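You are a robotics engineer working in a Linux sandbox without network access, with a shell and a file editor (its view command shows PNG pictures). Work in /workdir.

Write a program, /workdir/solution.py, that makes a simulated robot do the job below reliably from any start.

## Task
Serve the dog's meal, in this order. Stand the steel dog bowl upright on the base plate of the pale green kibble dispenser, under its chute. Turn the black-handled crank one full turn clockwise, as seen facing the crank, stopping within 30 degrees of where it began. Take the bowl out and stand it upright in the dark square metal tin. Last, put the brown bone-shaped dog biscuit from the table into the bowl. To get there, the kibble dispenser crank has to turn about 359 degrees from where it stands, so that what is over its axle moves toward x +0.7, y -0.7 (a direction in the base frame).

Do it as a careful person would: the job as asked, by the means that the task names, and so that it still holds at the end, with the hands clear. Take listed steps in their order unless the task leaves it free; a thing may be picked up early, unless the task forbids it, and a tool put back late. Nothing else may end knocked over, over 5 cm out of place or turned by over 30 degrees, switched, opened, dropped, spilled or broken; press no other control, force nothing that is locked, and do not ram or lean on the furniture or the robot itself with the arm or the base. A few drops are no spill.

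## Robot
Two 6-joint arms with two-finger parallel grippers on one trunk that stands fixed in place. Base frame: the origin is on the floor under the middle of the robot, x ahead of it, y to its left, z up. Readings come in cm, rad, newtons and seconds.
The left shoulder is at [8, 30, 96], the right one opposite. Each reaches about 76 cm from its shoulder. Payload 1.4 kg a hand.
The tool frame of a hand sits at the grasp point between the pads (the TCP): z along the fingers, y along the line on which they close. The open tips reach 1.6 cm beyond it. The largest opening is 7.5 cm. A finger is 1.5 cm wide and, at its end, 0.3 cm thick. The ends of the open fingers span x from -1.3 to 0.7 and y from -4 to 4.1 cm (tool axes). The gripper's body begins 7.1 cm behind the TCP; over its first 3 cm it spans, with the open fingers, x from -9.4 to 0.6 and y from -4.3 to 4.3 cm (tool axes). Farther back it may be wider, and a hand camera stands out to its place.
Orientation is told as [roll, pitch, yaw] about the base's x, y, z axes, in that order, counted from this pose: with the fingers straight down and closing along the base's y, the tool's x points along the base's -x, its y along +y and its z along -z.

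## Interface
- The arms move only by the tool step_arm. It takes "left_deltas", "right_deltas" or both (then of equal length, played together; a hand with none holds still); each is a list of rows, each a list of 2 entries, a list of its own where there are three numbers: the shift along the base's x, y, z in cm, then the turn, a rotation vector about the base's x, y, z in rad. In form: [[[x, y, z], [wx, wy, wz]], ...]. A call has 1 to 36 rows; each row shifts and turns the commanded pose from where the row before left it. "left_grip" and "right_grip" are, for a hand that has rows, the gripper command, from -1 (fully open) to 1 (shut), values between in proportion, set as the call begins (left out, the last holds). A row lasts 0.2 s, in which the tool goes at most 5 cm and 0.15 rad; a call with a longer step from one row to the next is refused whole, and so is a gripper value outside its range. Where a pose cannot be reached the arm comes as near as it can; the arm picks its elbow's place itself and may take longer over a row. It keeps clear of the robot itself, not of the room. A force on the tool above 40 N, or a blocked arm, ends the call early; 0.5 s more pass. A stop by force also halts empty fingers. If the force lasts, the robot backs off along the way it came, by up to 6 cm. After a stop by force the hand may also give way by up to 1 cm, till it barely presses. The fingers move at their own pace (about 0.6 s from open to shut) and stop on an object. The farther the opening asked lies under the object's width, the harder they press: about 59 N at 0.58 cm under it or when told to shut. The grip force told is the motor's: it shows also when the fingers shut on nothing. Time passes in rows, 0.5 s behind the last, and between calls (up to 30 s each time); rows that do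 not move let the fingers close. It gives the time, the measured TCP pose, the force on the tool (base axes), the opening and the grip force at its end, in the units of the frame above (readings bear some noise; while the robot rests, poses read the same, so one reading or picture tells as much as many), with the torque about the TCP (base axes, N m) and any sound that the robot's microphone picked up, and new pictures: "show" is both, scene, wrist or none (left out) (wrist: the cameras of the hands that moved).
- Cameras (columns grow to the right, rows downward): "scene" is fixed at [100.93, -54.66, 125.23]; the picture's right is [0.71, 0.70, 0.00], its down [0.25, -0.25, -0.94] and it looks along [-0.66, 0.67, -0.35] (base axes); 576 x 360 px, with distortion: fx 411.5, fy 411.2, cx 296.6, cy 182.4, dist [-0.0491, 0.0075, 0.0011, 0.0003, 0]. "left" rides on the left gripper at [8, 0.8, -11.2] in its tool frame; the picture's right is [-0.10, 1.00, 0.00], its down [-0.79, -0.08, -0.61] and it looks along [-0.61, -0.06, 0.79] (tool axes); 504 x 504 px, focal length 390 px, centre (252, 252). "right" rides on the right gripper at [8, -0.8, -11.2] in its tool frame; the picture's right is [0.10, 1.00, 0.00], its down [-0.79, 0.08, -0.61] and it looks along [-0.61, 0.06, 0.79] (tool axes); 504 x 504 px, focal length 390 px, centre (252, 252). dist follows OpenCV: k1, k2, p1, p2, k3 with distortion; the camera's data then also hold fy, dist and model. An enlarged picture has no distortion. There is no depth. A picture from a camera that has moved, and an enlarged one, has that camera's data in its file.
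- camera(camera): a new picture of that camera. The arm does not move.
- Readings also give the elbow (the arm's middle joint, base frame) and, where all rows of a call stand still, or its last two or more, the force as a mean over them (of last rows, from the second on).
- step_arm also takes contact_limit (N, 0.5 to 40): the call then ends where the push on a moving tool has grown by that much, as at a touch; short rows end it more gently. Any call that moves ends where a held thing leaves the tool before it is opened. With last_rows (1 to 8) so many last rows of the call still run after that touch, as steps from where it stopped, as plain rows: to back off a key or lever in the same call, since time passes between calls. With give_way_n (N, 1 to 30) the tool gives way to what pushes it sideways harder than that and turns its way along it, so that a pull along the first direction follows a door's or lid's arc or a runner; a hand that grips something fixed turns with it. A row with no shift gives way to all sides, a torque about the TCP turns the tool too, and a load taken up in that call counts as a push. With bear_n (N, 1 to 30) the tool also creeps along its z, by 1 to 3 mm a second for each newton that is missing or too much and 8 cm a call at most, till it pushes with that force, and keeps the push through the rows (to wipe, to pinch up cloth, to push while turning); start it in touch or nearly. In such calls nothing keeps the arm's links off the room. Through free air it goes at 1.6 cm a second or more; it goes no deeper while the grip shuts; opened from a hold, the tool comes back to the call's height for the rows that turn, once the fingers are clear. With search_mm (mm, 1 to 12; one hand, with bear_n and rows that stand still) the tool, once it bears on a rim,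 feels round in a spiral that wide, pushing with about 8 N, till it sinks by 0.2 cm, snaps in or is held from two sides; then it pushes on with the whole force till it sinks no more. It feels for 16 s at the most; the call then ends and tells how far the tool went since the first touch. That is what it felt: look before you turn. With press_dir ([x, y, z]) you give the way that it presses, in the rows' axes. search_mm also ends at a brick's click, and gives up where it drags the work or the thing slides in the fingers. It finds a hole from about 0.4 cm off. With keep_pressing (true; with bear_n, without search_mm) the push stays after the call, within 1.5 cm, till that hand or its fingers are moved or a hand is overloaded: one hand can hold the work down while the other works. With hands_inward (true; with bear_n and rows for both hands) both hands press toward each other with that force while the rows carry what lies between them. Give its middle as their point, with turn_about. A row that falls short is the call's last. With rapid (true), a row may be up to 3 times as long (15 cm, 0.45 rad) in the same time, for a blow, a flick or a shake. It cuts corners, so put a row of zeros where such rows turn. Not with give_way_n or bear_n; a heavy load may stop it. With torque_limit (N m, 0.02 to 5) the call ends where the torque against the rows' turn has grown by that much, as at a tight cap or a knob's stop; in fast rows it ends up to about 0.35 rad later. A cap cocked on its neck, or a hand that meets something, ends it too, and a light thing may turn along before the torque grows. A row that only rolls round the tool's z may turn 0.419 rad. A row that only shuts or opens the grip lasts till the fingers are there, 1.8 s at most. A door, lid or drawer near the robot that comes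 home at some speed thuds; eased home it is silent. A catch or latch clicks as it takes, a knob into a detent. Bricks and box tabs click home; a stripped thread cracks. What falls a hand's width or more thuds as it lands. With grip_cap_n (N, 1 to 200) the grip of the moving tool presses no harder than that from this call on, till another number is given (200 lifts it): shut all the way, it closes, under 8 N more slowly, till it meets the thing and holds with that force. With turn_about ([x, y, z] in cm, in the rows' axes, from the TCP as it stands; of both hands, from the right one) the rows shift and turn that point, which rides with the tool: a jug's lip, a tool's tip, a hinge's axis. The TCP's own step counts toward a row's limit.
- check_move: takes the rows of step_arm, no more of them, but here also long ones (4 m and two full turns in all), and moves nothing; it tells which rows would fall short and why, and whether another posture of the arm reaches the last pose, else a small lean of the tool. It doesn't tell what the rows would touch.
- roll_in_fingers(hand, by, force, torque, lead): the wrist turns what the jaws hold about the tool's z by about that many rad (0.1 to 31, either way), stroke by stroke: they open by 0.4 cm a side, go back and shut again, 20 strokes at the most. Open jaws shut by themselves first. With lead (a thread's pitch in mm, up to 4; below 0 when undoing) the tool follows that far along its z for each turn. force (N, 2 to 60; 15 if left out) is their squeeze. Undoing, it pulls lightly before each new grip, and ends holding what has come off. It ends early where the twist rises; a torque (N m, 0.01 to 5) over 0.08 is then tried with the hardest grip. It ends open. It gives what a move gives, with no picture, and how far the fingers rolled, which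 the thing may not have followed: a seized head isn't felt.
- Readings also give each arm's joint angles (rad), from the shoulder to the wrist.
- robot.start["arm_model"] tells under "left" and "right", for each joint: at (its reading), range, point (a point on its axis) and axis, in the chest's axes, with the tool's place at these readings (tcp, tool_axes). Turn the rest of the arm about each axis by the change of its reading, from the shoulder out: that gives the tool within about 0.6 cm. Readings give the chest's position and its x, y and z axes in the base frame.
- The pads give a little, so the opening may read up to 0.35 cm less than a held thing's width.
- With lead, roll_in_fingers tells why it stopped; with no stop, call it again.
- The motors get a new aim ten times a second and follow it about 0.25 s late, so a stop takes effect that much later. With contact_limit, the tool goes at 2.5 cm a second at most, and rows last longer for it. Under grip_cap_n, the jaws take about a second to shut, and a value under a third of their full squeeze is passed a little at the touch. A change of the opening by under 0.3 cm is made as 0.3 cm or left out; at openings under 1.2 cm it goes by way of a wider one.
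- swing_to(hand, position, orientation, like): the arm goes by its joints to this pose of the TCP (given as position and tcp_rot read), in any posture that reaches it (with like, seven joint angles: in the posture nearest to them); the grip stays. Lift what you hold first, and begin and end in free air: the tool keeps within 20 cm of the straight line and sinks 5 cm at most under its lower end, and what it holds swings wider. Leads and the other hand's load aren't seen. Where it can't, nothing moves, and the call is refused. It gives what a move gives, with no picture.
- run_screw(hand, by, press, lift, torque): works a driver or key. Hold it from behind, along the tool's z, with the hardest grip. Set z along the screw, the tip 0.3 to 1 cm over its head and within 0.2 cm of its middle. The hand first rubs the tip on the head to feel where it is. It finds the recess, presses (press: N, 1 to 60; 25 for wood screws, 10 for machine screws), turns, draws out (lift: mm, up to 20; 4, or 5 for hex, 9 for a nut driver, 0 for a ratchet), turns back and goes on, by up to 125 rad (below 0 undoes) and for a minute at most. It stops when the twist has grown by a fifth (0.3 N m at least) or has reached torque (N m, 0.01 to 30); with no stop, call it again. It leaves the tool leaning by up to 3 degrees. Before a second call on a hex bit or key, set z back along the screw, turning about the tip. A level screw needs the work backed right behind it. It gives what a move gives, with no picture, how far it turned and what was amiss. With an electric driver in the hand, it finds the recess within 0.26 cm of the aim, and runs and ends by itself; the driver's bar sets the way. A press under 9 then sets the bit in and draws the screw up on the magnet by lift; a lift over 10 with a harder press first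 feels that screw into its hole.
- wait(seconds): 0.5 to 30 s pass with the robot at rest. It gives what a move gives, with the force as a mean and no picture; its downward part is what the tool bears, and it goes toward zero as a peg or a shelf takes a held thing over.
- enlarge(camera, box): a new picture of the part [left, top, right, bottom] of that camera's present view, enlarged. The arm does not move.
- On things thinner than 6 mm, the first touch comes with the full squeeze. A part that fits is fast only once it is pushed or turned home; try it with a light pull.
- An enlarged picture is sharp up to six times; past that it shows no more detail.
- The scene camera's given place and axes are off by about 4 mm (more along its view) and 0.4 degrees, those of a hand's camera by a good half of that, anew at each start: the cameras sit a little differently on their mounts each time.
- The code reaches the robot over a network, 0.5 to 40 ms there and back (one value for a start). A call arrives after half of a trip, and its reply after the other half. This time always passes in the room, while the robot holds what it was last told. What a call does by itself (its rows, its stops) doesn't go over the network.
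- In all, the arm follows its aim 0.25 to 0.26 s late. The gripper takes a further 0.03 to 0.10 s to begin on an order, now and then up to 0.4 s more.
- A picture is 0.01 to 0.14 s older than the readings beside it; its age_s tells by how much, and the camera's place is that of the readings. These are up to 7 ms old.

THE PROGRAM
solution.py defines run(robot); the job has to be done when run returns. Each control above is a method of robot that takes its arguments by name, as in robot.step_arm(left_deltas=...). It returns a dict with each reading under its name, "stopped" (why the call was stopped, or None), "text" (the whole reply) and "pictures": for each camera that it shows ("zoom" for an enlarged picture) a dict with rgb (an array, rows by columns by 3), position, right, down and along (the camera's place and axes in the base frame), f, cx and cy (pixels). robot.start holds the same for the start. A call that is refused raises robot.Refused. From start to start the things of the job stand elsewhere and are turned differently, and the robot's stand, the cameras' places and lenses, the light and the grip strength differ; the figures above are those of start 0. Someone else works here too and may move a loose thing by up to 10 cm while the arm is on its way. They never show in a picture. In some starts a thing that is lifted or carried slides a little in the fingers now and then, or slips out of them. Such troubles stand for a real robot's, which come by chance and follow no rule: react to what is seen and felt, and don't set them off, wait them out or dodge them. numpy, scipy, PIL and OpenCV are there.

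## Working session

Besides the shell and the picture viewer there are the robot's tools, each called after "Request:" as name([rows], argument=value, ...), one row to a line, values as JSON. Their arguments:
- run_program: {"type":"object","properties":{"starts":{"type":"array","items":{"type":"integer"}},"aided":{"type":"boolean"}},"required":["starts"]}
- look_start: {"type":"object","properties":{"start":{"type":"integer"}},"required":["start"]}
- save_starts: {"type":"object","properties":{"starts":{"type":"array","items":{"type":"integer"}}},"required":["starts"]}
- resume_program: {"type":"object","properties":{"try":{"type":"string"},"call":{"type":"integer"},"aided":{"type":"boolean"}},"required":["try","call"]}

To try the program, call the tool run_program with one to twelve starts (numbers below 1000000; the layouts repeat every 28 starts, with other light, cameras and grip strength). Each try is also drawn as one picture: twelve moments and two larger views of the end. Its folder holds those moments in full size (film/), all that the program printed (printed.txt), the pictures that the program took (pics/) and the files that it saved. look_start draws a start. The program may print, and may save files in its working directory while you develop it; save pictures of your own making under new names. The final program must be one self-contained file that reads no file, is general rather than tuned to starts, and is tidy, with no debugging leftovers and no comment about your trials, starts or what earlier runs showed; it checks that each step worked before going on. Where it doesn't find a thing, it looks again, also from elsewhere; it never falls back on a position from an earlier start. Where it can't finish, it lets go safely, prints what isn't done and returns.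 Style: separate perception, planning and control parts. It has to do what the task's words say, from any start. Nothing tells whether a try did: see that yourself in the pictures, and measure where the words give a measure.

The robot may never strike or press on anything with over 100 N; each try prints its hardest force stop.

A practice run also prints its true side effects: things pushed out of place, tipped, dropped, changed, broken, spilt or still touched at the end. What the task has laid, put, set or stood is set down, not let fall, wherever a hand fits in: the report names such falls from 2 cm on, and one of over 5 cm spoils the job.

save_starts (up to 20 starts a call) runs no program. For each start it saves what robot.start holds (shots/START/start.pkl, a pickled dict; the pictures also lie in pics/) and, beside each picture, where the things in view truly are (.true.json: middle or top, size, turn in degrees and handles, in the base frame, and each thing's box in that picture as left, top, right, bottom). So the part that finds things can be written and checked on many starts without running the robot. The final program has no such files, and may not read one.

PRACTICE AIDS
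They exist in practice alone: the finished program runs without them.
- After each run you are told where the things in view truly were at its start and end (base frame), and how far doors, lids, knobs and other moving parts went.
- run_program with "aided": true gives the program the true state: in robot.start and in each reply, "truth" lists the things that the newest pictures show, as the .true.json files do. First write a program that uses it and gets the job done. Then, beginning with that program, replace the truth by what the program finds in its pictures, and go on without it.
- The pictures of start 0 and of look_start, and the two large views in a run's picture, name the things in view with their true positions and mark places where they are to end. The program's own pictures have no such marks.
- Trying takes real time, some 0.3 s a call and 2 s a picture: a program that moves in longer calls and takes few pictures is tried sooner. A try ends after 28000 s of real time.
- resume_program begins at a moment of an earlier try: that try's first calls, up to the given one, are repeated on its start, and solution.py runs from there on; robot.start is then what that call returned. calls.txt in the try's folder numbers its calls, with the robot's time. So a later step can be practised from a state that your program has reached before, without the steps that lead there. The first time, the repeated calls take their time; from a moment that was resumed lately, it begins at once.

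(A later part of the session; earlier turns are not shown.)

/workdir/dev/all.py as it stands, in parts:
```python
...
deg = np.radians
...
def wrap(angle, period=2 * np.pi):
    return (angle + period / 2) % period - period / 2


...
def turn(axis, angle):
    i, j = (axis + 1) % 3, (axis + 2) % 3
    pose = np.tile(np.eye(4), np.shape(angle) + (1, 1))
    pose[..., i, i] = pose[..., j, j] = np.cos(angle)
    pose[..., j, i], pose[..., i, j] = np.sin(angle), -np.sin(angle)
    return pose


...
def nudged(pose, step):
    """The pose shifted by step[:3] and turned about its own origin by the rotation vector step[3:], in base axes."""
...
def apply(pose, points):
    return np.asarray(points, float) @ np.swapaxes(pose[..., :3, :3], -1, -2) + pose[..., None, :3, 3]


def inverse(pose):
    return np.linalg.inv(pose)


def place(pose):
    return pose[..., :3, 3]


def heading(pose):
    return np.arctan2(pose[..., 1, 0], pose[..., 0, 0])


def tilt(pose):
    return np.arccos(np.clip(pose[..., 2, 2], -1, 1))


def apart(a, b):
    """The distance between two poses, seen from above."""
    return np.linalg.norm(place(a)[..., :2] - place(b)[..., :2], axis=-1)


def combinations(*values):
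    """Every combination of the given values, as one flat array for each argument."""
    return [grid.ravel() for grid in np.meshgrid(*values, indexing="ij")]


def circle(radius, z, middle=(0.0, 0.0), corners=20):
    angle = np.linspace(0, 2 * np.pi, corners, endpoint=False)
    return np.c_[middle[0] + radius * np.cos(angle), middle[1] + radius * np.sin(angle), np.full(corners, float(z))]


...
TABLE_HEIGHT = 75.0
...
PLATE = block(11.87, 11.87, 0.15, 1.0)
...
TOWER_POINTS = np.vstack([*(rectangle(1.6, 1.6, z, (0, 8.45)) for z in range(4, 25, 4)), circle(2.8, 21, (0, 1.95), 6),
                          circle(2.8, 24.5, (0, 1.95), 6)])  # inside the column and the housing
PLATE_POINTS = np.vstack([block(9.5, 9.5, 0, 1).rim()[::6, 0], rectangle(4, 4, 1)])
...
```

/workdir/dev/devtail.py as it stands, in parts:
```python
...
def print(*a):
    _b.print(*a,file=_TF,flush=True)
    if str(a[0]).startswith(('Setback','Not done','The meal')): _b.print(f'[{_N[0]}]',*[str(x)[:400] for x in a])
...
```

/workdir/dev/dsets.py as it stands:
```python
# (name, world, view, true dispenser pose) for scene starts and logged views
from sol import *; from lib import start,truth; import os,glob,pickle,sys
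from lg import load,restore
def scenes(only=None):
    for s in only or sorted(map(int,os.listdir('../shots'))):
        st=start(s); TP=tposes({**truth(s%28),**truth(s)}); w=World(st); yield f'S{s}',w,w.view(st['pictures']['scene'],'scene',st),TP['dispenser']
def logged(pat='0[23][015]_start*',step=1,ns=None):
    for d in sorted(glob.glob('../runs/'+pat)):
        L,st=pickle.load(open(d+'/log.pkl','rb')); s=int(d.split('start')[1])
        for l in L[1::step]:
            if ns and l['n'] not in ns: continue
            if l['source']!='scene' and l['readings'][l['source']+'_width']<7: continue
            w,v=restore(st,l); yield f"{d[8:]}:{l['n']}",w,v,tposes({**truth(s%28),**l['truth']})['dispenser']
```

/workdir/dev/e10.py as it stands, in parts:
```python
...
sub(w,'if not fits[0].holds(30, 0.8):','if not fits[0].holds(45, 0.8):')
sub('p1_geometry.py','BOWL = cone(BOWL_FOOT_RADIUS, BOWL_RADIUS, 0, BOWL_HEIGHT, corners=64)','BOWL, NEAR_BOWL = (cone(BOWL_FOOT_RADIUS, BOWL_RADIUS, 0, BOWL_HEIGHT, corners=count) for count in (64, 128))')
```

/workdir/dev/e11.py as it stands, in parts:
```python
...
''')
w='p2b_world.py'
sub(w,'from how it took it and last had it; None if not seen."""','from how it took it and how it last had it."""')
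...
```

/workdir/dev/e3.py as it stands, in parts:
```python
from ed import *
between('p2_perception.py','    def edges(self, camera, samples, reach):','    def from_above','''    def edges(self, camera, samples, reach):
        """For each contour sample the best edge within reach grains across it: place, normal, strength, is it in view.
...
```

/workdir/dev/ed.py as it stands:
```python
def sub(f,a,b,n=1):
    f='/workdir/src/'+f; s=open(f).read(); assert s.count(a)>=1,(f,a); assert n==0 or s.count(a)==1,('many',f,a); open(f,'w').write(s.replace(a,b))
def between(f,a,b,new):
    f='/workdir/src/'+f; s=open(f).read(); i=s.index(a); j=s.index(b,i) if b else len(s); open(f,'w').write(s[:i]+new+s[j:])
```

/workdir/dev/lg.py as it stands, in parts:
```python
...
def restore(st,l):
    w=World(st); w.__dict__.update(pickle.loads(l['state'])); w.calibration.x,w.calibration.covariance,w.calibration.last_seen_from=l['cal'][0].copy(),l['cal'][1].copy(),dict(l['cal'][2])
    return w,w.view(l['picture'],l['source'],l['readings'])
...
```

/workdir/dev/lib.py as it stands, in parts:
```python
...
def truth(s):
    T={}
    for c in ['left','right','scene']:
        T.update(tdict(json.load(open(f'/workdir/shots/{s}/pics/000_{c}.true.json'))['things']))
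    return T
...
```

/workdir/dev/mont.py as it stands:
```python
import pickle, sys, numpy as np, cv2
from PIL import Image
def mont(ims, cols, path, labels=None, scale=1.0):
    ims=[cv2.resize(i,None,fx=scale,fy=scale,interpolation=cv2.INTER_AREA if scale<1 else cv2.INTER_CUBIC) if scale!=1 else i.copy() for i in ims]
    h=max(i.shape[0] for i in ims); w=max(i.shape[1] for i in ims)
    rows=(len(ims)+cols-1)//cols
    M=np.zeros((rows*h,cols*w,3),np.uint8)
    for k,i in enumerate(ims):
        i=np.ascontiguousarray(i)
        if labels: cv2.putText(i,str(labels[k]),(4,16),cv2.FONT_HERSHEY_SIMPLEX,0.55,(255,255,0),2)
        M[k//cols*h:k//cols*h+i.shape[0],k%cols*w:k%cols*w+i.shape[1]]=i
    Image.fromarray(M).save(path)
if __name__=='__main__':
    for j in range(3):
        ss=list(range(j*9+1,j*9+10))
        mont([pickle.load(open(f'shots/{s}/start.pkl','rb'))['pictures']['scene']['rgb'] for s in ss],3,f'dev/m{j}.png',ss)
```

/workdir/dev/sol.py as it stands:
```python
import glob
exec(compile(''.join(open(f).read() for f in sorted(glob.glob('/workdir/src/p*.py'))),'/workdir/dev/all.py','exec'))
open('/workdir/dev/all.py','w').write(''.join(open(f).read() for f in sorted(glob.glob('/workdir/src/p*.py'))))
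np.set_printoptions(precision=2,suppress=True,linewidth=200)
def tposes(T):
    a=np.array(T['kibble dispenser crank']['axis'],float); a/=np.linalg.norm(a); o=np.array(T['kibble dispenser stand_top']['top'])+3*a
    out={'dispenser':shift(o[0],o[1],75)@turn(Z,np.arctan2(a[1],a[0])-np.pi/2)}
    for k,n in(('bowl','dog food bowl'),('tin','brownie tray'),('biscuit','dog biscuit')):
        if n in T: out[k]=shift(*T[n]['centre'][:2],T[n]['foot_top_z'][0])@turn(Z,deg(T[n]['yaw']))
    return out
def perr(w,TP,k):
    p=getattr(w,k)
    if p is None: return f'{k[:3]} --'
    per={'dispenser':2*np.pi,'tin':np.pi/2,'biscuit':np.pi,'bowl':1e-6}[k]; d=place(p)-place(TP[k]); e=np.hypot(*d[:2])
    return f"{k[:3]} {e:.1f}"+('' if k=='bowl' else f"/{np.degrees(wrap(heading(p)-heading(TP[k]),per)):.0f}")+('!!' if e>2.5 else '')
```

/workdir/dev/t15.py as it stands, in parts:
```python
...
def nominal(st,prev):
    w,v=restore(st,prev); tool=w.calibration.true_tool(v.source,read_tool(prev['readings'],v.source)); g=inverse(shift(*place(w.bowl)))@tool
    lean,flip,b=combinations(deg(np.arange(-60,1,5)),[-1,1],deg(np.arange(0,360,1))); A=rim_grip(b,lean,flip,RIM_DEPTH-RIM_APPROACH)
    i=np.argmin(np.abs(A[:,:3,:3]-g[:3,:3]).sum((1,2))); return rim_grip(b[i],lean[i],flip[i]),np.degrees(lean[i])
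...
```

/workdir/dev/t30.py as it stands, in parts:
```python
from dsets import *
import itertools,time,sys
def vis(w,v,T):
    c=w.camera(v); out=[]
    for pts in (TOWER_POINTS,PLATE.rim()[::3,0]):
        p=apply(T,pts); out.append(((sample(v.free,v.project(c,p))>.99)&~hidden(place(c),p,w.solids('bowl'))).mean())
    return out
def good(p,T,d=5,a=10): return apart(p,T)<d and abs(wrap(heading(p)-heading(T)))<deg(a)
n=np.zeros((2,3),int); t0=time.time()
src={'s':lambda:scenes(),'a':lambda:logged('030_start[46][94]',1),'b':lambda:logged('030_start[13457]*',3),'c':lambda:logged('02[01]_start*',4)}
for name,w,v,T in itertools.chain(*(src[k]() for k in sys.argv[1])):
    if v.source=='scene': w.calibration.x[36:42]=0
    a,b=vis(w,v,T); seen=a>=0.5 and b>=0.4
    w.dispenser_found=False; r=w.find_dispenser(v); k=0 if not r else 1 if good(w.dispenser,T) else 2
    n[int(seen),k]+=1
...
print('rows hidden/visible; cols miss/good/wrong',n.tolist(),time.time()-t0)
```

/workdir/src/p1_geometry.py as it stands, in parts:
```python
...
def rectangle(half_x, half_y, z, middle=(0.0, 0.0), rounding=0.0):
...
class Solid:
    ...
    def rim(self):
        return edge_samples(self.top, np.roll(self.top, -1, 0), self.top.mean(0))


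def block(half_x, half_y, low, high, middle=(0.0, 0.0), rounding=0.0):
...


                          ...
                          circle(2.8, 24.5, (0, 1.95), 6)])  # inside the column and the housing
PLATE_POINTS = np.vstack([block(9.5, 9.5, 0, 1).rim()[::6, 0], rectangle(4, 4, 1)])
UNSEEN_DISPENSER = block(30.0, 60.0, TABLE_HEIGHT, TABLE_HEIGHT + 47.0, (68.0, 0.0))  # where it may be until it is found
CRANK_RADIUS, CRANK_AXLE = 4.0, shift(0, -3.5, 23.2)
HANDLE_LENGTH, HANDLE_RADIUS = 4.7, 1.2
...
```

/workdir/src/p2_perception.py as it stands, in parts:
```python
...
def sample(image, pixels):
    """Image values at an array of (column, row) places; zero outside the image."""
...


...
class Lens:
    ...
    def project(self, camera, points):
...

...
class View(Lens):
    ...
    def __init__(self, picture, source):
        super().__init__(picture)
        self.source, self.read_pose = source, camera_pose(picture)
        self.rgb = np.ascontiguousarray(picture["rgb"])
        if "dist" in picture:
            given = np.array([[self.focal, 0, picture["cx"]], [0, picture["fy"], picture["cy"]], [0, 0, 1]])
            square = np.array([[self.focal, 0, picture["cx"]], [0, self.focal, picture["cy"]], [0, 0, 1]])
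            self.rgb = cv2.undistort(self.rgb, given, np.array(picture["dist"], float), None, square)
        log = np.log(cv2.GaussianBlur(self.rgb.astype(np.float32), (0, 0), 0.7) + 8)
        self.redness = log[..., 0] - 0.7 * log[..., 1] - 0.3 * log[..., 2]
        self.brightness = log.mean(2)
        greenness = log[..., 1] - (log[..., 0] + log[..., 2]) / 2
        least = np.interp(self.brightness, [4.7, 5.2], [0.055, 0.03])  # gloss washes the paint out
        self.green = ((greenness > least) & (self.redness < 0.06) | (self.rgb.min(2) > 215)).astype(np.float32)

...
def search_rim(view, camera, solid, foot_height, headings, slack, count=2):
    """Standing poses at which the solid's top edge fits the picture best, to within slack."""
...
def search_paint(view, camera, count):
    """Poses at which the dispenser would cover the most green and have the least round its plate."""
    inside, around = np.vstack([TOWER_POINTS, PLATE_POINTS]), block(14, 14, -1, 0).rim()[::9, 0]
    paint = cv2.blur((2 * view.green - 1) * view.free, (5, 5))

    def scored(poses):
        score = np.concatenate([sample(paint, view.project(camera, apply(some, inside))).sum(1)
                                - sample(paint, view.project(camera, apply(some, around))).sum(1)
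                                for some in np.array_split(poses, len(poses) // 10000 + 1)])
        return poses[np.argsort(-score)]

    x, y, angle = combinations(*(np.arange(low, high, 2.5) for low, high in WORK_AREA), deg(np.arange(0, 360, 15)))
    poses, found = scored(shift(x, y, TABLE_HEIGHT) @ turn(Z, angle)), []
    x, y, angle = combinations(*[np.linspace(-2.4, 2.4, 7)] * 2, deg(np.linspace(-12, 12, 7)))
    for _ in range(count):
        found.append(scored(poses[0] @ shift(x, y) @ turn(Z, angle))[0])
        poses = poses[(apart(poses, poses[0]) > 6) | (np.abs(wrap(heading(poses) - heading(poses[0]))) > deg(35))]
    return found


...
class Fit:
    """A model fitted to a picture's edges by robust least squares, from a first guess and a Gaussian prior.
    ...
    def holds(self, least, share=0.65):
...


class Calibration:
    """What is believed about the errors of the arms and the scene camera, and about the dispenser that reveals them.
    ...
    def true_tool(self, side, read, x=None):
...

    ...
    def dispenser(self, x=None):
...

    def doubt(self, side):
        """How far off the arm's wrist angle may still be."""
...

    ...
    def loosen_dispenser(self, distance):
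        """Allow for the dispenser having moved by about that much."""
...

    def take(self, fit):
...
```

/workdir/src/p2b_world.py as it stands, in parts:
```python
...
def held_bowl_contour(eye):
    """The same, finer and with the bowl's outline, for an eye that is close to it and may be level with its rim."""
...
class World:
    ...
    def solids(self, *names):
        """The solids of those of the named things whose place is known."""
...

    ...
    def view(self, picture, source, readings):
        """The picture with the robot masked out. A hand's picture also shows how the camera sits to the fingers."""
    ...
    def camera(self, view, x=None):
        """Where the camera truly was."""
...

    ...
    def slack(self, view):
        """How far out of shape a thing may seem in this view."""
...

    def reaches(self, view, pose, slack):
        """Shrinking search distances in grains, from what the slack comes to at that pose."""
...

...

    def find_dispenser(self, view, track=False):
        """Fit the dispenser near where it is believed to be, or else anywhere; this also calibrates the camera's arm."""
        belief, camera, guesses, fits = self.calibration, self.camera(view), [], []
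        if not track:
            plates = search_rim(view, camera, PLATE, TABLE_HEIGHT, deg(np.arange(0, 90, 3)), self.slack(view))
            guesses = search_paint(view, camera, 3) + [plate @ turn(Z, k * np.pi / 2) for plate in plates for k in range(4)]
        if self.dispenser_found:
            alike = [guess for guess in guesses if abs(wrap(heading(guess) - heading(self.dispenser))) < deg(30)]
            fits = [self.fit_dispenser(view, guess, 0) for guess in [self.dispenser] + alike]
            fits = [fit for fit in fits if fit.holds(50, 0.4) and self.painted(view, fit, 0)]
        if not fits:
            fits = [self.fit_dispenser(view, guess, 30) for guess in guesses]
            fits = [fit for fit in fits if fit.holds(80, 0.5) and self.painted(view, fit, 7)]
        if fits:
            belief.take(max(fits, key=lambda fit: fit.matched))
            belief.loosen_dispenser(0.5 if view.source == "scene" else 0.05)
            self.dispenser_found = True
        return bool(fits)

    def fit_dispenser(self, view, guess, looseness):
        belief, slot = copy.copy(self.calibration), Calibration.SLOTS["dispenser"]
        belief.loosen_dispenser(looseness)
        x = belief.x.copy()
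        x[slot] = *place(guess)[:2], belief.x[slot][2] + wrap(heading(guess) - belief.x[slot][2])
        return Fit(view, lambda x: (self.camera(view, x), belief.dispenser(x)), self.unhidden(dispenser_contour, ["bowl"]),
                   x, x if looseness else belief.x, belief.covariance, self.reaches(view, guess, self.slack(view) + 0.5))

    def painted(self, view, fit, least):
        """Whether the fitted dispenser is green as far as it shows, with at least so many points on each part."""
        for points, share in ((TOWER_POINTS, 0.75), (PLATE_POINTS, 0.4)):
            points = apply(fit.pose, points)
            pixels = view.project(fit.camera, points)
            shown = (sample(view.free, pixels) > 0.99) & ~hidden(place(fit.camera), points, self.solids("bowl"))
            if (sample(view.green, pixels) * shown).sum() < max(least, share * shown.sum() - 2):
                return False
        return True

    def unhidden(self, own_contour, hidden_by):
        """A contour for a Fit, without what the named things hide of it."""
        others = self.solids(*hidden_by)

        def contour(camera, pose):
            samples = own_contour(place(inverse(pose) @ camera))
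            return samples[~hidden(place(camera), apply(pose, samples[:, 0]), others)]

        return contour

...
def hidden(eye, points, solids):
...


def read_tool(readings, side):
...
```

```bash
cd /workdir/dev; cat > t31.py <<'E'
from dsets import *
cases=[('030_start64',[100,104]),('020_start20',[21]),('020_start3',[20]),('021_start52',[55,191])]
def it():
    for p,ns in cases: yield from logged(p,1,ns)
    yield from scenes([70])
for name,w,v,T in it():
    if v.source=='scene': w.calibration.x[36:42]=0
    w.dispenser_found=False
    cam=w.camera(v)
    plates = search_rim(v, cam, PLATE, TABLE_HEIGHT, deg(np.arange(0, 90, 3)), w.slack(v))
    guesses = search_paint(v, cam, 3) + [plate @ turn(Z, k * np.pi / 2) for plate in plates for k in range(4)]+[T]
    print(name,v.source,'bowl',w.bowl is not None and place(w.bowl).round(), 'doubt',v.source!='scene' and np.degrees(w.calibration.doubt(v.source)).round(1))
    for i,g in enumerate(guesses):
        f=w.fit_dispenser(v,g,30)
        good=apart(f.pose,T)<5 and abs(wrap(heading(f.pose)-heading(T)))<deg(10)
        out=[]
        for pts in (TOWER_POINTS,PLATE_POINTS):
            p=apply(f.pose,pts); px=v.project(f.camera,p); shown=(sample(v.free,px)>.99)&~hidden(place(f.camera),p,w.solids('bowl')); gr=sample(v.green,px)
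            out.append((int(shown.sum()),round(float((gr*shown).sum()),1)))
        if good or f.holds(80,.5) and w.painted(v,f,7): print('   ',i,'good' if good else 'bad',f'{apart(g,T):.1f} -> {apart(f.pose,T):.1f}',f.matched,f.seen,round(f.surprise),out)
E
python3 t31.py
```

```text
030_start64:100 left bowl [69.  2. 76.] doubt 0.4
    6 bad 51.6 -> 51.9 87 166 2 [(29, 28.4), (18, 18.0)]
    11 good 0.0 -> 0.6 28 48 0 [(0, 0.0), (1, 1.0)]
030_start64:104 left bowl [69.  2. 76.] doubt 0.4
    1 bad 1.0 -> 0.7 93 148 1 [(7, 7.0), (9, 7.9)]
    3 bad 1.7 -> 0.7 94 148 1 [(7, 7.0), (9, 7.9)]
    6 good 1.7 -> 0.6 118 143 1 [(6, 6.0), (9, 7.0)]
    11 good 0.0 -> 0.6 118 143 1 [(6, 6.0), (9, 7.0)]
020_start20:21 right bowl [34.  1. 75.] doubt 0.6
    2 bad 66.3 -> 64.3 121 224 2 [(22, 22.0), (25, 25.0)]
    8 bad 63.3 -> 64.4 121 222 3 [(22, 22.0), (25, 25.0)]
    9 bad 63.3 -> 62.7 98 194 1 [(14, 14.0), (26, 26.0)]
    11 good 0.0 -> 0.0 0 0 0 [(0, 0.0), (0, 0.0)]
020_start3:20 right bowl [43. -2. 75.] doubt 0.5
    0 bad 0.3 -> 0.7 82 136 1 [(10, 10.0), (14, 14.0)]
    1 good 1.6 -> 0.7 111 126 1 [(6, 6.0), (14, 14.0)]
    3 bad 0.8 -> 0.7 84 137 1 [(10, 10.0), (14, 14.0)]
    6 good 0.8 -> 0.7 111 126 1 [(6, 6.0), (14, 14.0)]
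    11 good 0.0 -> 0.7 111 126 1 [(6, 6.0), (14, 14.0)]
021_start52:55 right bowl [69.  1. 76.] doubt 3.3
    1 good 6.0 -> 1.7 83 195 3 [(35, 35.0), (13, 11.1)]
    10 good 7.3 -> 3.9 57 166 3 [(35, 31.0), (14, 13.0)]
    11 good 0.0 -> 2.7 72 175 3 [(33, 30.8), (10, 8.0)]
021_start52:191 left bowl [60. 30. 75.] doubt 0.4
    0 bad 1.5 -> 0.4 103 203 0 [(18, 14.0), (25, 25.0)]
    1 bad 0.5 -> 0.5 103 173 0 [(10, 7.0), (26, 26.0)]
    2 good 1.0 -> 0.5 152 181 0 [(4, 4.0), (25, 25.0)]
    3 bad 0.4 -> 0.4 103 203 0 [(18, 14.0), (25, 25.0)]
    4 bad 0.4 -> 0.5 103 173 0 [(10, 7.0), (26, 26.0)]
    6 good 0.4 -> 0.5 146 181 0 [(4, 4.0), (25, 25.0)]
    11 good 0.0 -> 0.5 153 181 0 [(4, 4.0), (25, 25.0)]
S70 scene bowl False doubt False
    0 bad 2.0 -> 5.2 103 173 1 [(33, 33.0), (14, 14.0)]
    11 good 0.0 -> 4.6 117 198 0 [(32, 32.0), (14, 14.0)]
```

```bash
cd /workdir/dev; cat > e12.py <<'E'
from ed import *
between('p2b_world.py','    def find_dispenser(self','    def unhidden(','''    def find_dispenser(self, view, track=False):
        """Fit the dispenser near where it is believed to be, or else anywhere; this also calibrates the camera's arm."""
        def best_fit(guesses, looseness, least, share):
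            fits = [self.fit_dispenser(view, guess, looseness) for guess in guesses]
            fits = [fit for fit in fits if fit.holds(least, share) and self.painted(view, fit, 0)]
            return max(fits, key=lambda fit: fit.matched, default=None)

        camera, guesses, fit = self.camera(view), [], None
        if not track:
            plates = search_rim(view, camera, PLATE, TABLE_HEIGHT, deg(np.arange(0, 90, 3)), self.slack(view))
            guesses = search_paint(view, camera, 3) + [plate @ turn(Z, k * np.pi / 2) for plate in plates for k in range(4)]
        if self.dispenser_found:
            alike = [guess for guess in guesses if abs(wrap(heading(guess) - heading(self.dispenser))) < deg(30)]
            fit = best_fit([self.dispenser] + alike, 0, 50, 0.4)
        if fit is None:
            fit = best_fit(guesses, 30, 80, 0.5)
            if fit is None or not self.painted(view, fit, 7):
                return False
        self.calibration.take(fit)
        self.calibration.loosen_dispenser(0.5 if view.source == "scene" else 0.05)
        self.dispenser_found = True
        return True

    def fit_dispenser(self, view, guess, looseness):
        belief, slot = copy.copy(self.calibration), Calibration.SLOTS["dispenser"]
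        belief.loosen_dispenser(looseness)
        x = belief.x.copy()
        x[slot] = *place(guess)[:2], belief.x[slot][2] + wrap(heading(guess) - belief.x[slot][2])
        return Fit(view, lambda x: (self.camera(view, x), belief.dispenser(x)), self.unhidden(dispenser_contour, ["bowl"]),
                   x, x if looseness else belief.x, belief.covariance, self.reaches(view, guess, self.slack(view) + 0.5))

    def painted(self, view, fit, least):
        """Whether the fitted dispenser is green and stands on wood as far as that shows, by at least so many points."""
        wood = (view.redness > 0.12).astype(np.float32)
        for points, mask, share in ((TOWER_POINTS, view.green, 0.75), (PLATE_POINTS, view.green, 0.4), (ROUND_PLATE, wood, 0.3)):
            points = apply(fit.pose, points)
            pixels = view.project(fit.camera, points)
            shown = (sample(view.free, pixels) > 0.99) & ~hidden(place(fit.camera), points, self.solids("bowl"))
            if (sample(mask, pixels) * shown).sum() < max(least, share * shown.sum() - 2):
                return False
        return True

''')
sub('p1_geometry.py','''rectangle(4, 4, 1)])
''','''rectangle(4, 4, 1)])
ROUND_PLATE = block(14, 14, -1, 0).rim()[::5, 0]
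''')
sub('p2_perception.py','''    inside, around = np.vstack([TOWER_POINTS, PLATE_POINTS]), block(14, 14, -1, 0).rim()[::9, 0]''','''    inside, around = np.vstack([TOWER_POINTS, PLATE_POINTS]), ROUND_PLATE[::2]''')
E
python3 e12.py; (python3 t30.py sa > t30a.out 2>&1 &) ; timeout 570 python3 t30.py bc > t30b.out 2>&1; cat t30a.out t30b.out
```

```text
S70 scene 0.9 0.5 miss
030_start64:77 left 0.8 0.6 miss
030_start64:100 left 0.0 0.3 WRONG 51.9 -12
rows hidden/visible; cols miss/good/wrong [[46, 6, 1], [2, 112, 0]] 266.72669410705566
030_start11:9 left 0.6 0.7 miss
030_start45:143 left 0.7 0.4 miss
030_start70:4 scene 0.9 0.5 miss
030_start72:127 right 0.9 0.4 miss
020_start20:21 right 0.0 0.0 WRONG 64.4 176
020_start3:11 left 1.0 0.8 miss
021_start37:142 left 0.7 0.4 miss
021_start52:55 right 0.9 0.9 miss
rows hidden/visible; cols miss/good/wrong [[112, 14, 1], [7, 85, 0]] 390.19364190101624
```

```bash
cd /workdir/dev; cat > t32.py <<'E'
from dsets import *
from mont import mont
cases=[('030_start64',[77,100]),('020_start20',[21]),('020_start3',[11]),('030_start70',[4]),('030_start11',[9])]
def it():
    for p,ns in cases: yield from logged(p,1,ns)
ims=[];names=[]
for name,w,v,T in it():
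    if v.source=='scene': w.calibration.x[36:42]=0
    w.dispenser_found=False
    f=w.fit_dispenser(v,T,30)
    if w.find_dispenser(v): f=w.fit_dispenser(v,w.dispenser,30)
    im=v.rgb.copy(); out=[]
    for pts,m in ((TOWER_POINTS,v.green),(PLATE_POINTS,v.green),(ROUND_PLATE,(v.redness>0.12).astype(np.float32))):
        p=apply(f.pose,pts); px=v.project(f.camera,p); shown=(sample(v.free,px)>.99)&~hidden(place(f.camera),p,w.solids('bowl')); gr=sample(m,px)
        out.append((int(shown.sum()),round(float((gr*shown).sum()),1)))
        for q,s,k in zip(px,shown,gr):
            if s: cv2.circle(im,(int(q[0]),int(q[1])),2,(0,0,255) if k>.5 else (255,0,0),-1)
    print(name,f.matched,f.seen,out,place(f.pose)); ims.append(im[:400]); names.append(name)
mont(ims,3,'a.png',names,0.9)
E
python3 t32.py
```

```text
030_start64:77 128 173 [(25, 24.9), (14, 14.0), (21, 3.0)] [77.28  4.43 75.  ]
030_start64:100 84 166 [(29, 28.2), (18, 18.0), (25, 12.0)] [26.22 -8.23 75.  ]
020_start20:21 123 222 [(22, 22.0), (25, 25.0), (33, 8.5)] [29.99 33.16 75.  ]
020_start3:11 151 243 [(35, 35.0), (23, 23.0), (28, 1.3)] [74.64 -6.15 75.  ]
030_start70:4 120 210 [(36, 36.0), (14, 14.0), (21, 6.5)] [ 48.61 -15.64  75.  ]
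030_start11:9 136 205 [(21, 21.0), (21, 21.0), (32, 0.0)] [70.73 -3.03 75.  ]
```

View /workdir/dev/a.png

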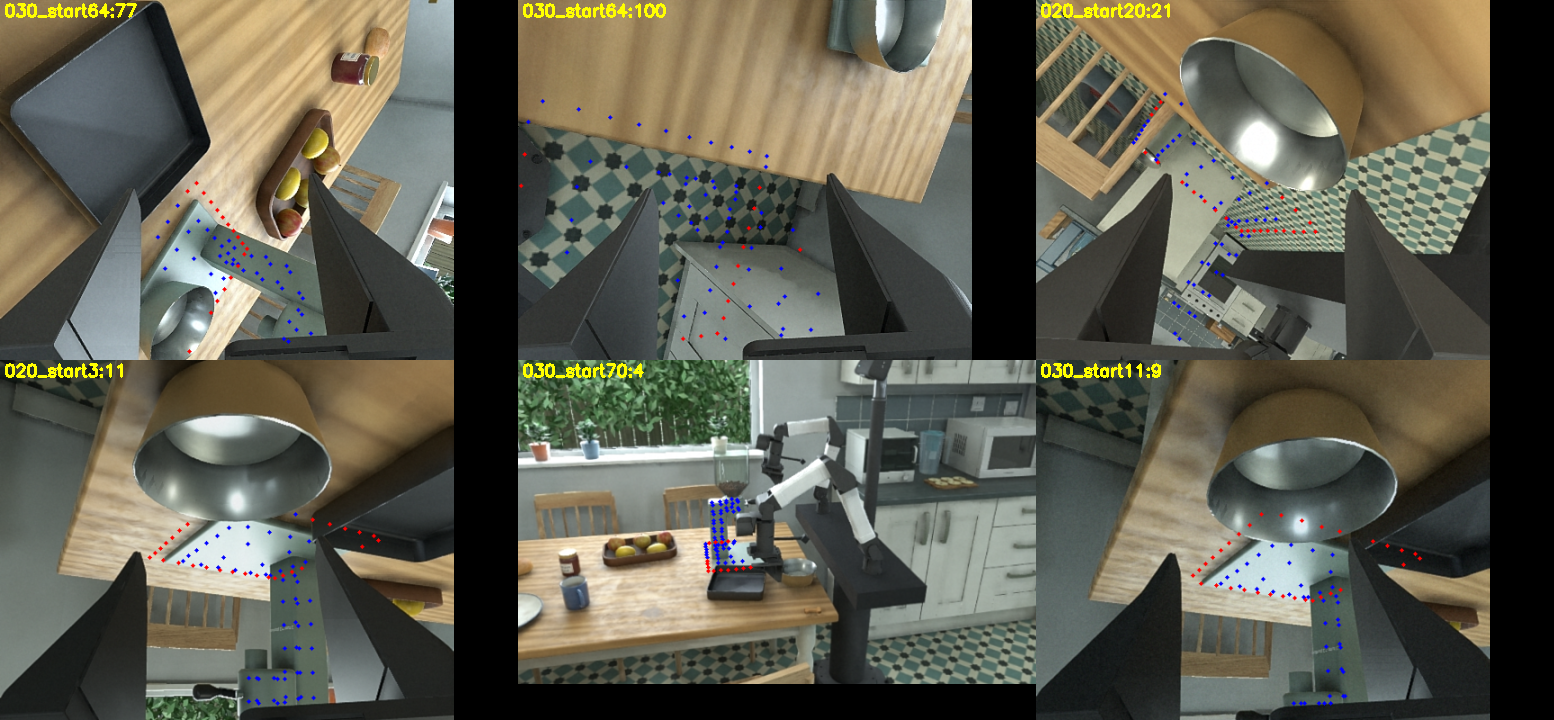

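```bash
cd /workdir/dev; cat > t33.py <<'E'
from dsets import *
import itertools
def G(v):
    log=np.log(cv2.GaussianBlur(v.rgb.astype(np.float32),(0,0),0.7)+8); return log[...,1]-(log[...,0]+log[...,2])/2
def st(w,v,f):
    g=G(v); out=[]
    for pts in (TOWER_POINTS,PLATE_POINTS):
        p=apply(f.pose,pts); px=v.project(f.camera,p); shown=(sample(v.free,px)>.99)&~hidden(place(f.camera),p,w.solids('bowl'))
        out+=[shown.sum(),*(np.percentile(sample(g,px)[shown],[25,50]) if shown.any() else (0,0)),np.percentile(sample(v.redness,px)[shown],75) if shown.any() else 0]
    return out
R=[];N=[]
for name,w,v,T in itertools.chain(scenes(),logged('030_start*',3),logged('02[01]_start*',4)):
    if v.source=='scene': w.calibration.x[36:42]=0
    f=w.fit_dispenser(v,T,30)
    if f.holds(60,0.45):
        s=st(w,v,f)
        if s[0]>=7: R.append(s+[f.matched,f.matched/f.seen]);N.append(name)
R=np.array(R); np.set_printoptions(precision=3)
print(len(R)); print(np.percentile(R,[0,1,5,50,95,99,100],axis=0))
for i in np.argsort(R[:,1])[:10]: print(N[i],R[i])
for p,ns in [('030_start64',[100]),('020_start20',[21])]:
    for name,w,v,T in logged(p,1,ns):
        w.dispenser_found=False; w.find_dispenser(v); print(name,np.array(st(w,v,w.fit_dispenser(v,w.dispenser,30))))
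E
python3 t33.py
```

```text
241
[[  7.      0.07    0.079  -0.192   0.      0.      0.     -0.191  63.      0.489]
 [  8.4     0.078   0.089  -0.156   0.4     0.007   0.011  -0.166  64.8     0.492]
 [ 12.      0.089   0.098  -0.137   3.      0.049   0.056  -0.145  77.      0.545]
 [ 35.      0.111   0.118  -0.081  24.      0.1     0.107  -0.097 170.      0.696]
 [ 36.      0.134   0.138  -0.029  26.      0.119   0.129  -0.04  236.      0.812]
 [ 36.      0.14    0.145   0.011  26.      0.126   0.135   0.006 245.4     0.841]
 [ 36.      0.145   0.152   0.033  26.      0.134   0.143   0.022 250.      0.916]]
S48 [ 36.      0.07    0.097  -0.06   26.      0.1     0.101  -0.073 184.      0.641]
S26 [ 36.      0.077   0.079  -0.104  26.      0.08    0.081  -0.117 174.      0.63 ]
021_start54:60 [ 36.      0.078   0.085  -0.036  19.      0.075   0.089  -0.05  180.      0.759]
S37 [18.     0.078  0.091 -0.018  9.     0.089  0.091 -0.053 85.     0.78 ]
021_start37:11 [ 36.      0.08    0.098  -0.025  26.      0.089   0.091  -0.047 248.      0.827]
021_start54:100 [31.     0.083  0.088 -0.02   2.     0.084  0.085 -0.04  85.     0.664]
021_start43:68 [34.     0.083  0.099 -0.061  3.     0.099  0.1   -0.085 90.     0.514]
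S50 [ 36.      0.083   0.101  -0.034  24.      0.091   0.093  -0.049 180.      0.69 ]
021_start37:4 [ 36.      0.084   0.1    -0.029  26.      0.091   0.093  -0.051 240.      0.8  ]
021_start50:10 [ 36.      0.084   0.102  -0.038  26.      0.091   0.093  -0.046 212.      0.695]
030_start64:100 [29.     0.061  0.084 -0.026 18.     0.097  0.127 -0.069]
020_start20:21 [22.     0.066  0.074 -0.013 25.     0.082  0.099  0.016]
```

```bash
cd /workdir/dev; cat > e12.py <<'E'
from ed import *
between('p2b_world.py','    def painted(self','    def unhidden(','''    def painted(self, view, fit, least):
        """Whether the fitted dispenser is green as far as it shows, with at least so many points on each part."""
        for points, share in ((TOWER_POINTS, 0.75), (PLATE_POINTS, 0.4)):
            points = apply(fit.pose, points)
            pixels = view.project(fit.camera, points)
            shown = (sample(view.free, pixels) > 0.99) & ~hidden(place(fit.camera), points, self.solids("bowl"))
            if (sample(view.green, pixels) * shown).sum() < max(least, share * shown.sum() - 2):
                return False
        return True

''')
sub('p2b_world.py','''            fit = best_fit(guesses, 30, 80, 0.5)''','''            fit = best_fit([guess for guess in guesses if place(guess)[X] > DISPENSER_BEYOND], 30, 80, 0.53)''')
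sub('p1_geometry.py','''ROUND_PLATE = block(14, 14, -1, 0).rim()[::5, 0]
''','')
sub('p1_geometry.py','''UNSEEN_DISPENSER = block(30.0, 60.0, TABLE_HEIGHT, TABLE_HEIGHT + 47.0, (68.0, 0.0))  # where it may be until it is found''',
'''DISPENSER_BEYOND = 38.0  # until it is found, it may be anywhere farther ahead than this
UNSEEN_DISPENSER = block(30.0, 60.0, TABLE_HEIGHT, TABLE_HEIGHT + 47.0, (DISPENSER_BEYOND + 30.0, 0.0))''')
sub('p2_perception.py','''ROUND_PLATE[::2]''','''block(14, 14, -1, 0).rim()[::9, 0]''')
sub('p2_perception.py','[0.055, 0.03]','[0.06, 0.03]')
E
python3 e12.py; python3 - <<'E'
from dsets import *
P=np.array([np.r_[place(T)[:2],np.degrees(heading(T))] for T in (tposes(truth(s))['dispenser'] for s in range(28))]); print(P.T.round())
E
(python3 t30.py sa > t30a.out 2>&1 &) ; timeout 570 python3 t30.py bc > t30b.out 2>&1; cat t30a.out t30b.out
```

```text
[[ 64.  71.  71.  74.  48.  67.  64.  71.  71.  71.  71.  71.  71.  74.  48.  67.  53.  74.  71.  71.  53.  71.  71.  67.  71.  71.  71.  74.]
 [  4.  -3.   4.  -6. -12.   1.   4.  -3.   4.   4.  -3.  -3.   4.   1. -12.   1. -27.   1.  -3.  -3. -27.   4.  -3.   1.   4.   4.  -3.   1.]
 [-45. -45. -45. -45. -90. -45. -45. -45. -45. -45. -45. -45. -45. -45. -90. -45. -90. -45. -45. -45. -90. -45. -45. -45. -45. -45. -45. -45.]]
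S70 scene 0.9 0.5 WRONG 5.2 -4
rows hidden/visible; cols miss/good/wrong [[44, 9, 0], [0, 113, 1]] 300.36533069610596
030_start45:143 left 0.7 0.4 miss
030_start72:127 right 0.9 0.4 miss
021_start37:142 left 0.7 0.4 miss
021_start52:55 right 0.9 0.9 miss
rows hidden/visible; cols miss/good/wrong [[113, 14, 0], [4, 88, 0]] 430.320837020874
```

```bash
cd /workdir; for f in runs/0[23]*/trace.txt; do awk -v f=$f '/shut/{s=$NF; n=0} /held/{n++; for(i=1;i<=NF;i++){if($i=="w")w=$(i+1); if($i=="slide")sl=$(i+1); if($i=="true")t=$(i+1)}; if((w<0.27||sl>1.2||t>9)&&n<=4) print f, "shut",s,"n",n,$0}' $f; done | sed 's/runs.//; s/.trace.txt//' | cut -c1-190 | head -70; cat dev/t15.py
```

```text
021_start52 shut 0.35 n 4   [161] held  w 0.35 slide 0.1 rot [ 1. -0. -2.] 22/28 tilt 11 true 11 [63.8, 5.3, 81.6] err [ 0.3  0.3 -0. ]
025_start34 shut 0.38 n 1   [26] held  w 0.26 slide -0.1 rot [-1. -3. -1.] 27/41 tilt 2 true 4 [39.2, 12.6, 79.4] err [0.  0.8 0.4]
025_start34 shut 0.38 n 2   [29] held  w 0.26 slide 0.1 rot [ 1. -2. -1.] 36/43 tilt 2 true 2 [45.0, 9.3, 81.8] err [0.2 0.3 0. ]
025_start34 shut 0.38 n 3   [32] held  w 0.26 slide 0.1 rot [ 1. -2. -1.] 37/43 tilt 0 true 1 [48.6, 7.9, 81.4] err [0.2 0.2 0.1]
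025_start34 shut 0.38 n 4   [34] held  w 0.26 slide 0.1 rot [ 1. -2. -1.] 30/43 tilt 1 true 1 [52.9, 5.8, 81.6] err [0.3 0.2 0.2]
025_start39 shut 0.61 n 1   [28] held  w 0.22 slide 2.5 rot [-2. -7. -0.] 67/74 tilt 5 true 4 [42.9, 3.3, 78.2] err [0.2 0.3 0.1]
025_start39 shut 0.61 n 2   [32] held  w 0.22 slide 2.6 rot [-3. -7. -0.] 64/74 tilt 1 true 0 [44.7, 0.8, 82.5] err [ 0.5  0.  -0. ]
025_start39 shut 0.61 n 3   [35] held  w 0.22 slide 2.5 rot [-3. -7. -0.] 62/74 tilt 1 true 0 [49.0, -0.7, 81.9] err [0.4 0.  0. ]
025_start39 shut 0.61 n 4   [37] held  w 0.22 slide 2.5 rot [-3. -7. -0.] 61/75 tilt 0 true 1 [52.8, -2.2, 81.9] err [ 0.3 -0.  -0.1]
025_start77 shut 0.3 n 1   [22] held  w 0.26 slide -0.0 rot [ 1. -4. -1.] 39/44 tilt 3 true 3 [39.8, 12.2, 79.4] err [0.4 0.6 0.1]
025_start77 shut 0.3 n 2   [25] held  w 0.26 slide -0.0 rot [ 1. -4. -2.] 39/43 tilt 1 true 1 [45.5, 9.6, 82.2] err [0.5 0.5 0.1]
025_start77 shut 0.3 n 3   [27] held  w 0.26 slide -0.1 rot [ 0. -4. -2.] 34/42 tilt 1 true 1 [49.8, 8.4, 81.6] err [0.4 0.5 0.2]
025_start77 shut 0.3 n 4   [30] held  w 0.26 slide -0.3 rot [-0. -5. -2.] 33/41 tilt 1 true 1 [54.7, 6.6, 81.3] err [0.1 0.7 0.6]
030_start100 shut 0.26 n 1   [32] held  w 0.26 slide 0.0 rot [-0.  2. -2.] tilt 1 true 1 [33.5, -2.9, 80.3] err [ 0.2 -0.3  0.1]
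030_start100 shut 0.26 n 2   [35] held  w 0.26 slide 0.3 rot [-0.  2. -2.] tilt 1 true 2 [36.0, -6.8, 82.1] err [ 0.6 -0.5 -0.4]
030_start100 shut 0.26 n 3   [37] held  w 0.26 slide 0.2 rot [-0.  2. -2.] tilt 1 true 3 [38.2, -10.7, 82.3] err [ 0.5 -0.4 -0.2]
030_start100 shut 0.26 n 4   [39] held  w 0.26 slide 0.1 rot [-0.  1. -2.] tilt 0 true 2 [41.0, -15.1, 82.1] err [ 0.4 -0.3 -0.2]
030_start42 shut 0.38 n 2   [36] held  w 0.21 slide 2.9 rot [-3.  3.  1.] tilt 4 true 7 [29.8, 8.6, 78.5] err [-0.9 -0.3  0.3]
030_start42 shut 0.38 n 3   [39] held  w 0.21 slide 2.9 rot [-5.  4.  1.] tilt 3 true 3 [31.3, 4.9, 82.7] err [ 0.1 -0.4 -0.1]
030_start42 shut 0.38 n 4   [43] held  w 0.21 slide 2.8 rot [-3.  2.  3.] tilt 3 true 1 [30.8, 1.5, 82.2] err [-1.  -0.   0.5]
030_start48 shut 0.25 n 1   [36] held  w 0.25 slide -0.0 rot [-2.  1. -1.] tilt 1 true 1 [33.9, 1.2, 79.7] err [ 0.3 -0.2  0.1]
030_start48 shut 0.25 n 2   [39] held  w 0.25 slide 0.1 rot [-2.  1. -1.] tilt 1 true 1 [36.4, -3.3, 82.1] err [ 0.5 -0.3 -0.1]
030_start48 shut 0.25 n 3   [41] held  w 0.25 slide 0.0 rot [-2.  1. -1.] tilt 0 true 1 [39.1, -8.2, 82.1] err [ 0.4 -0.4 -0.1]
030_start48 shut 0.25 n 4   [43] held  w 0.25 slide 0.0 rot [-1.  1. -1.] tilt 1 true 2 [41.7, -12.8, 82.1] err [ 0.5 -0.4 -0.2]
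030_start64 shut 0.68 n 2   [26] held  w 0.2 slide 1.0 rot [-2. -1. -1.] tilt 1 true 17 [45.5, 4.9, 79.6] err [-0.2  0.5  2.1]
030_start64 shut 0.68 n 3   [29] held  w 0.21 slide 0.6 rot [-0.  1. -1.] tilt 1 true 18 [48.2, 4.2, 79.5] err [-0.1  0.6  2.5]
030_start64 shut 0.68 n 4   [33] held  w 0.2 slide 2.2 rot [-8. -5. -2.] tilt 8 true 18 [54.6, 2.0, 79.5] err [0.2 1.2 1. ]
030_start72 shut 0.25 n 1   [36] held  w 0.25 slide 0.1 rot [-1.  1. -1.] tilt 1 true 1 [33.0, -2.9, 79.8] err [ 0.2 -0.2  0. ]
030_start72 shut 0.25 n 2   [39] held  w 0.25 slide 0.3 rot [-1.  2. -1.] tilt 0 true 2 [35.9, -6.8, 82.2] err [ 0.5 -0.4 -0.2]
030_start72 shut 0.25 n 3   [41] held  w 0.25 slide 0.5 rot [-1.  2. -1.] tilt 1 true 2 [38.3, -10.9, 81.9] err [ 0.5 -0.4 -0.3]
030_start72 shut 0.25 n 4   [43] held  w 0.25 slide 0.4 rot [-1.  2. -1.] tilt 0 true 2 [40.9, -14.8, 82.1] err [ 0.4 -0.3 -0.3]
from lg import *
import glob,re,time
def cases(pat):
    for d in sorted(glob.glob(f'/workdir/runs/{pat}*')):
        L,st=pickle.load(open(d+'/log.pkl','rb')); prev=None
        for l in L:
            if l['source']=='scene': continue
            wd=l['readings'][l['source']+'_width']
            if 2.8<wd<3.2: prev=l
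            if wd<1.5 and prev is not None: yield d.split('/')[-1],st,prev,l
def nominal(st,prev):
    w,v=restore(st,prev); tool=w.calibration.true_tool(v.source,read_tool(prev['readings'],v.source)); g=inverse(shift(*place(w.bowl)))@tool
    lean,flip,b=combinations(deg(np.arange(-60,1,5)),[-1,1],deg(np.arange(0,360,1))); A=rim_grip(b,lean,flip,RIM_DEPTH-RIM_APPROACH)
    i=np.argmin(np.abs(A[:,:3,:3]-g[:3,:3]).sum((1,2))); return rim_grip(b[i],lean[i],flip[i]),np.degrees(lean[i])
if __name__=='__main__':
  ims=[];names=[]; last=None; pp=None
  for name,st,prev,l in cases(sys.argv[1]):
    g,lean=nominal(st,prev); w,v=restore(st,l); t=time.time()
    if prev is not pp: last=g
    pp=prev; r=w.find_held_bowl(v,g,last); f=w._best; last=last if r is None else r
    tool=w.calibration.true_tool(v.source,read_tool(l['readings'],v.source)); p=tool@f.pose; b=l['truth']['dog food bowl']
    print(name,l['n'],f'lean {lean:.0f}','OK ' if r is not None else 'NO ',f.matched,f.seen,f'{f.surprise:.0f}',f.x[:3].round(1),np.degrees(f.x[3:]).round(),'err',(apply(p,[(0,0,2.8)])[0]-b['centre']).round(1),f"tilt {np.degrees(tilt(p)):.0f} true {b.get('tilt')} {time.time()-t:.1f}s")
    im=v.rgb.copy()
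    for q in v.project(f.camera,apply(f.pose,held_bowl_contour(place(inverse(f.pose)@f.camera))[:,0])): cv2.circle(im,(int(q[0]),int(q[1])),2,(255,0,0),-1)
    ims.append(im[:380]); names.append(f"{name[9:]} {l['n']}")
  pass
```

```bash
cd /workdir/dev; cat > t34.py <<'E'
from t15 import *
ims=[];names=[]
for pat,ns in (('030_start64',[23,26,29,33]),('030_start42',[36,39]),('025_start39',[28,32])):
  for name,st,prev,l in cases(pat):
    if l['n'] not in ns: continue
    g,lean=nominal(st,prev); w,v=restore(st,l)
    tool=w.calibration.true_tool(v.source,read_tool(l['readings'],v.source)); b=l['truth']['dog food bowl']
    scene=lambda x:(w.mount[v.source], nudged(np.eye(4), x) @ inverse(g))
    H=np.array([1.5,0.2,1.5,deg(10),deg(12),deg(6)])
    fits=[]
    for sl,dr,sw in zip(*combinations([1.5,2.2,2.9],deg([-16,-8,0,8,16]),deg([-14,-7,0,7,14]))):
        f=Fit(v,scene,lambda camera,pose: held_bowl_contour(place(inverse(pose)@camera)),np.r_[-sl*g[Z,:3],dr,sw,0],np.zeros(6),np.diag(H**2),(9,7,5,4,3,3)); fits.append(f)
    fits.sort(key=lambda f:-(f.matched-0.5*(f.seen-f.matched+f.surprise)))
    print(name,l['n'],'lean',round(lean),'axis of bowl centre in tool',place(inverse(g)).round(1),'true centre in tool',apply(inverse(tool),[b['centre']])[0].round(1),'nominal',apply(inverse(g),[(0,0,2.8)])[0].round(1))
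    for f in fits[:12:3]:
        p=tool@f.pose
        print('    ',f.matched,f.seen,f'{f.surprise:.0f}',f.x[:3].round(1),np.degrees(f.x[3:]).round(),'slide',(inverse(f.pose)[2,3]-g[2,3]).round(1),'err',(apply(p,[(0,0,2.8)])[0]-b['centre']).round(1),f"tilt {np.degrees(tilt(p)):.0f} true {b.get('tilt')}")
    f=fits[0]; im=v.rgb.copy()
    for q in v.project(f.camera,apply(f.pose,held_bowl_contour(place(inverse(f.pose)@f.camera))[:,0])): cv2.circle(im,(int(q[0]),int(q[1])),2,(255,0,0),-1)
    ims.append(im[:420]); names.append(f"{name[9:]} {l['n']}")
mont(ims,4,'a.png',names,0.75)
E
python3 t34.py
```

```text
030_start64 23 lean -45 axis of bowl centre in tool [4.1 6.  3.5] true centre in tool [1.9 6.3 1.6] nominal [2.2 6.6 1.5]
     42 45 1 [-0.5 -0.1  0. ] [-0. -0. -1.] slide -0.3 err [0.2 0.  0.2] tilt 3 true 4
     41 45 1 [-0.5 -0.1  0. ] [-0. -0. -1.] slide -0.3 err [0.2 0.  0.2] tilt 3 true 4
     32 34 0 [-0.4 -0.   0.2] [ 4.  2. -0.] slide -0.1 err [ 0.5 -0.1 -0.3] tilt 7 true 4
     32 36 0 [-0.4 -0.   0.2] [ 4.  2. -0.] slide -0.1 err [ 0.5 -0.1 -0.3] tilt 7 true 4
030_start64 26 lean -45 axis of bowl centre in tool [4.1 6.  3.5] true centre in tool [4.2 5.8 3.7] nominal [2.2 6.6 1.5]
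     37 47 1 [ 0.6 -0.1  0.7] [-1.  2. -1.] slide 1.0 err [-0.1  0.3  2.2] tilt 1 true 17
     36 48 1 [ 0.6 -0.1  0.7] [-1.  2. -1.] slide 1.0 err [-0.1  0.3  2.2] tilt 1 true 17
     34 45 1 [ 0.6 -0.1  0.8] [-2.  3. -1.] slide 1.0 err [-0.2  0.4  2.2] tilt 2 true 17
     34 48 1 [ 0.6 -0.1  0.7] [-1.  2. -1.] slide 0.9 err [-0.1  0.3  2.2] tilt 1 true 17
030_start64 29 lean -45 axis of bowl centre in tool [4.1 6.  3.5] true centre in tool [4.3 5.8 3.5] nominal [2.2 6.6 1.5]
     28 43 1 [ 0.8 -0.1  0.1] [-4.  1. -1.] slide 0.7 err [-0.3  0.9  2.6] tilt 0 true 18
     25 38 2 [ 1.5  0.  -0.7] [-5.  2. -2.] slide 0.6 err [-1.   1.9  2.8] tilt 1 true 18
     25 41 1 [ 0.9 -0.1  0. ] [-4.  1. -1.] slide 0.7 err [-0.4  1.   2.6] tilt 0 true 18
     24 38 1 [ 1.4  0.  -0.6] [-5.  2. -2.] slide 0.6 err [-1.   1.8  2.7] tilt 1 true 18
030_start64 33 lean -45 axis of bowl centre in tool [4.1 6.  3.5] true centre in tool [4.1 5.6 3.5] nominal [2.2 6.6 1.5]
     19 39 1 [ 1.5  0.  -0.5] [-4.  3. -2.] slide 0.7 err [-0.8  2.   2.5] tilt 1 true 18
     20 44 1 [ 0.7 -0.1  0.6] [-3.  2. -0.] slide 0.9 err [0.1 0.7 2.4] tilt 1 true 18
     17 37 1 [ 1.6  0.  -0.5] [-4.  3. -1.] slide 0.8 err [-0.8  2.   2.5] tilt 1 true 18
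     18 42 1 [ 0.9 -0.1  0.3] [-3.  2. -1.] slide 0.8 err [-0.1  1.   2.4] tilt 1 true 18
030_start42 36 lean -50 axis of bowl centre in tool [ 4.5 -6.   3. ] true centre in tool [ 5.3 -5.6  3.4] nominal [ 2.4 -6.6  1.2]
     46 55 8 [2.1 0.3 2.1] [-5. -1.  6.] slide 2.9 err [ 0.2 -0.5 -0.1] tilt 7 true 7
     33 48 7 [2.5 0.2 1.3] [3. 2. 8.] slide 2.7 err [-1.4  0.5  0.5] tilt 4 true 7
     31 48 6 [2.6 0.2 1.3] [2. 1. 7.] slide 2.8 err [-1.2  0.3  0.5] tilt 4 true 7
     28 52 5 [0.8 0.1 0.4] [ 15. -15.   2.] slide 0.8 err [-0.9  0.4  3.6] tilt 20 true 7
030_start42 39 lean -50 axis of bowl centre in tool [ 4.5 -6.   3. ] true centre in tool [ 5.2 -5.6  3.4] nominal [ 2.4 -6.6  1.2]
     49 54 8 [2.  0.4 2.2] [-5. -1.  5.] slide 2.9 err [ 0.3 -0.6 -0.1] tilt 3 true 3
     47 55 8 [2.  0.3 2.2] [-5. -1.  5.] slide 2.9 err [ 0.3 -0.6 -0.1] tilt 3 true 3
     34 48 8 [1.7 0.3 2. ] [ 3. -1.  9.] slide 2.5 err [-0.4 -0.   0.5] tilt 3 true 3
     34 50 8 [1.7 0.3 1.9] [ 2. -1.  9.] slide 2.6 err [-0.3 -0.   0.5] tilt 3 true 3
025_start39 28 lean -40 axis of bowl centre in tool [ 3.6 -6.   3.9] true centre in tool [ 1.9 -6.4  5.2] nominal [ 1.9 -6.6  1.8]
     71 77 6 [0.3 0.2 2.9] [-4. -8. -3.] slide 2.5 err [0.1 0.4 0. ] tilt 5 true 4
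     68 77 6 [0.3 0.2 2.9] [-4. -8. -3.] slide 2.5 err [0.1 0.3 0. ] tilt 5 true 4
     68 77 6 [0.3 0.2 2.9] [-4. -8. -3.] slide 2.5 err [0.1 0.3 0. ] tilt 5 true 4
     67 77 6 [0.3 0.2 2.8] [-4. -8. -3.] slide 2.5 err [0.1 0.3 0. ] tilt 5 true 4
025_start39 32 lean -40 axis of bowl centre in tool [ 3.6 -6.   3.9] true centre in tool [ 1.8 -6.   5.2] nominal [ 1.9 -6.6  1.8]
     70 76 6 [0.3 0.2 2.9] [-5. -8. -3.] slide 2.6 err [ 0.4  0.  -0. ] tilt 1 true 0
     70 76 6 [0.3 0.3 2.9] [-5. -8. -3.] slide 2.6 err [ 0.4  0.1 -0. ] tilt 1 true 0
     69 76 6 [0.3 0.2 2.9] [-5. -8. -3.] slide 2.6 err [ 0.4  0.  -0. ] tilt 1 true 0
     68 76 6 [0.3 0.2 2.9] [-5. -8. -3.] slide 2.6 err [ 0.4  0.  -0. ] tilt 1 true 0
```

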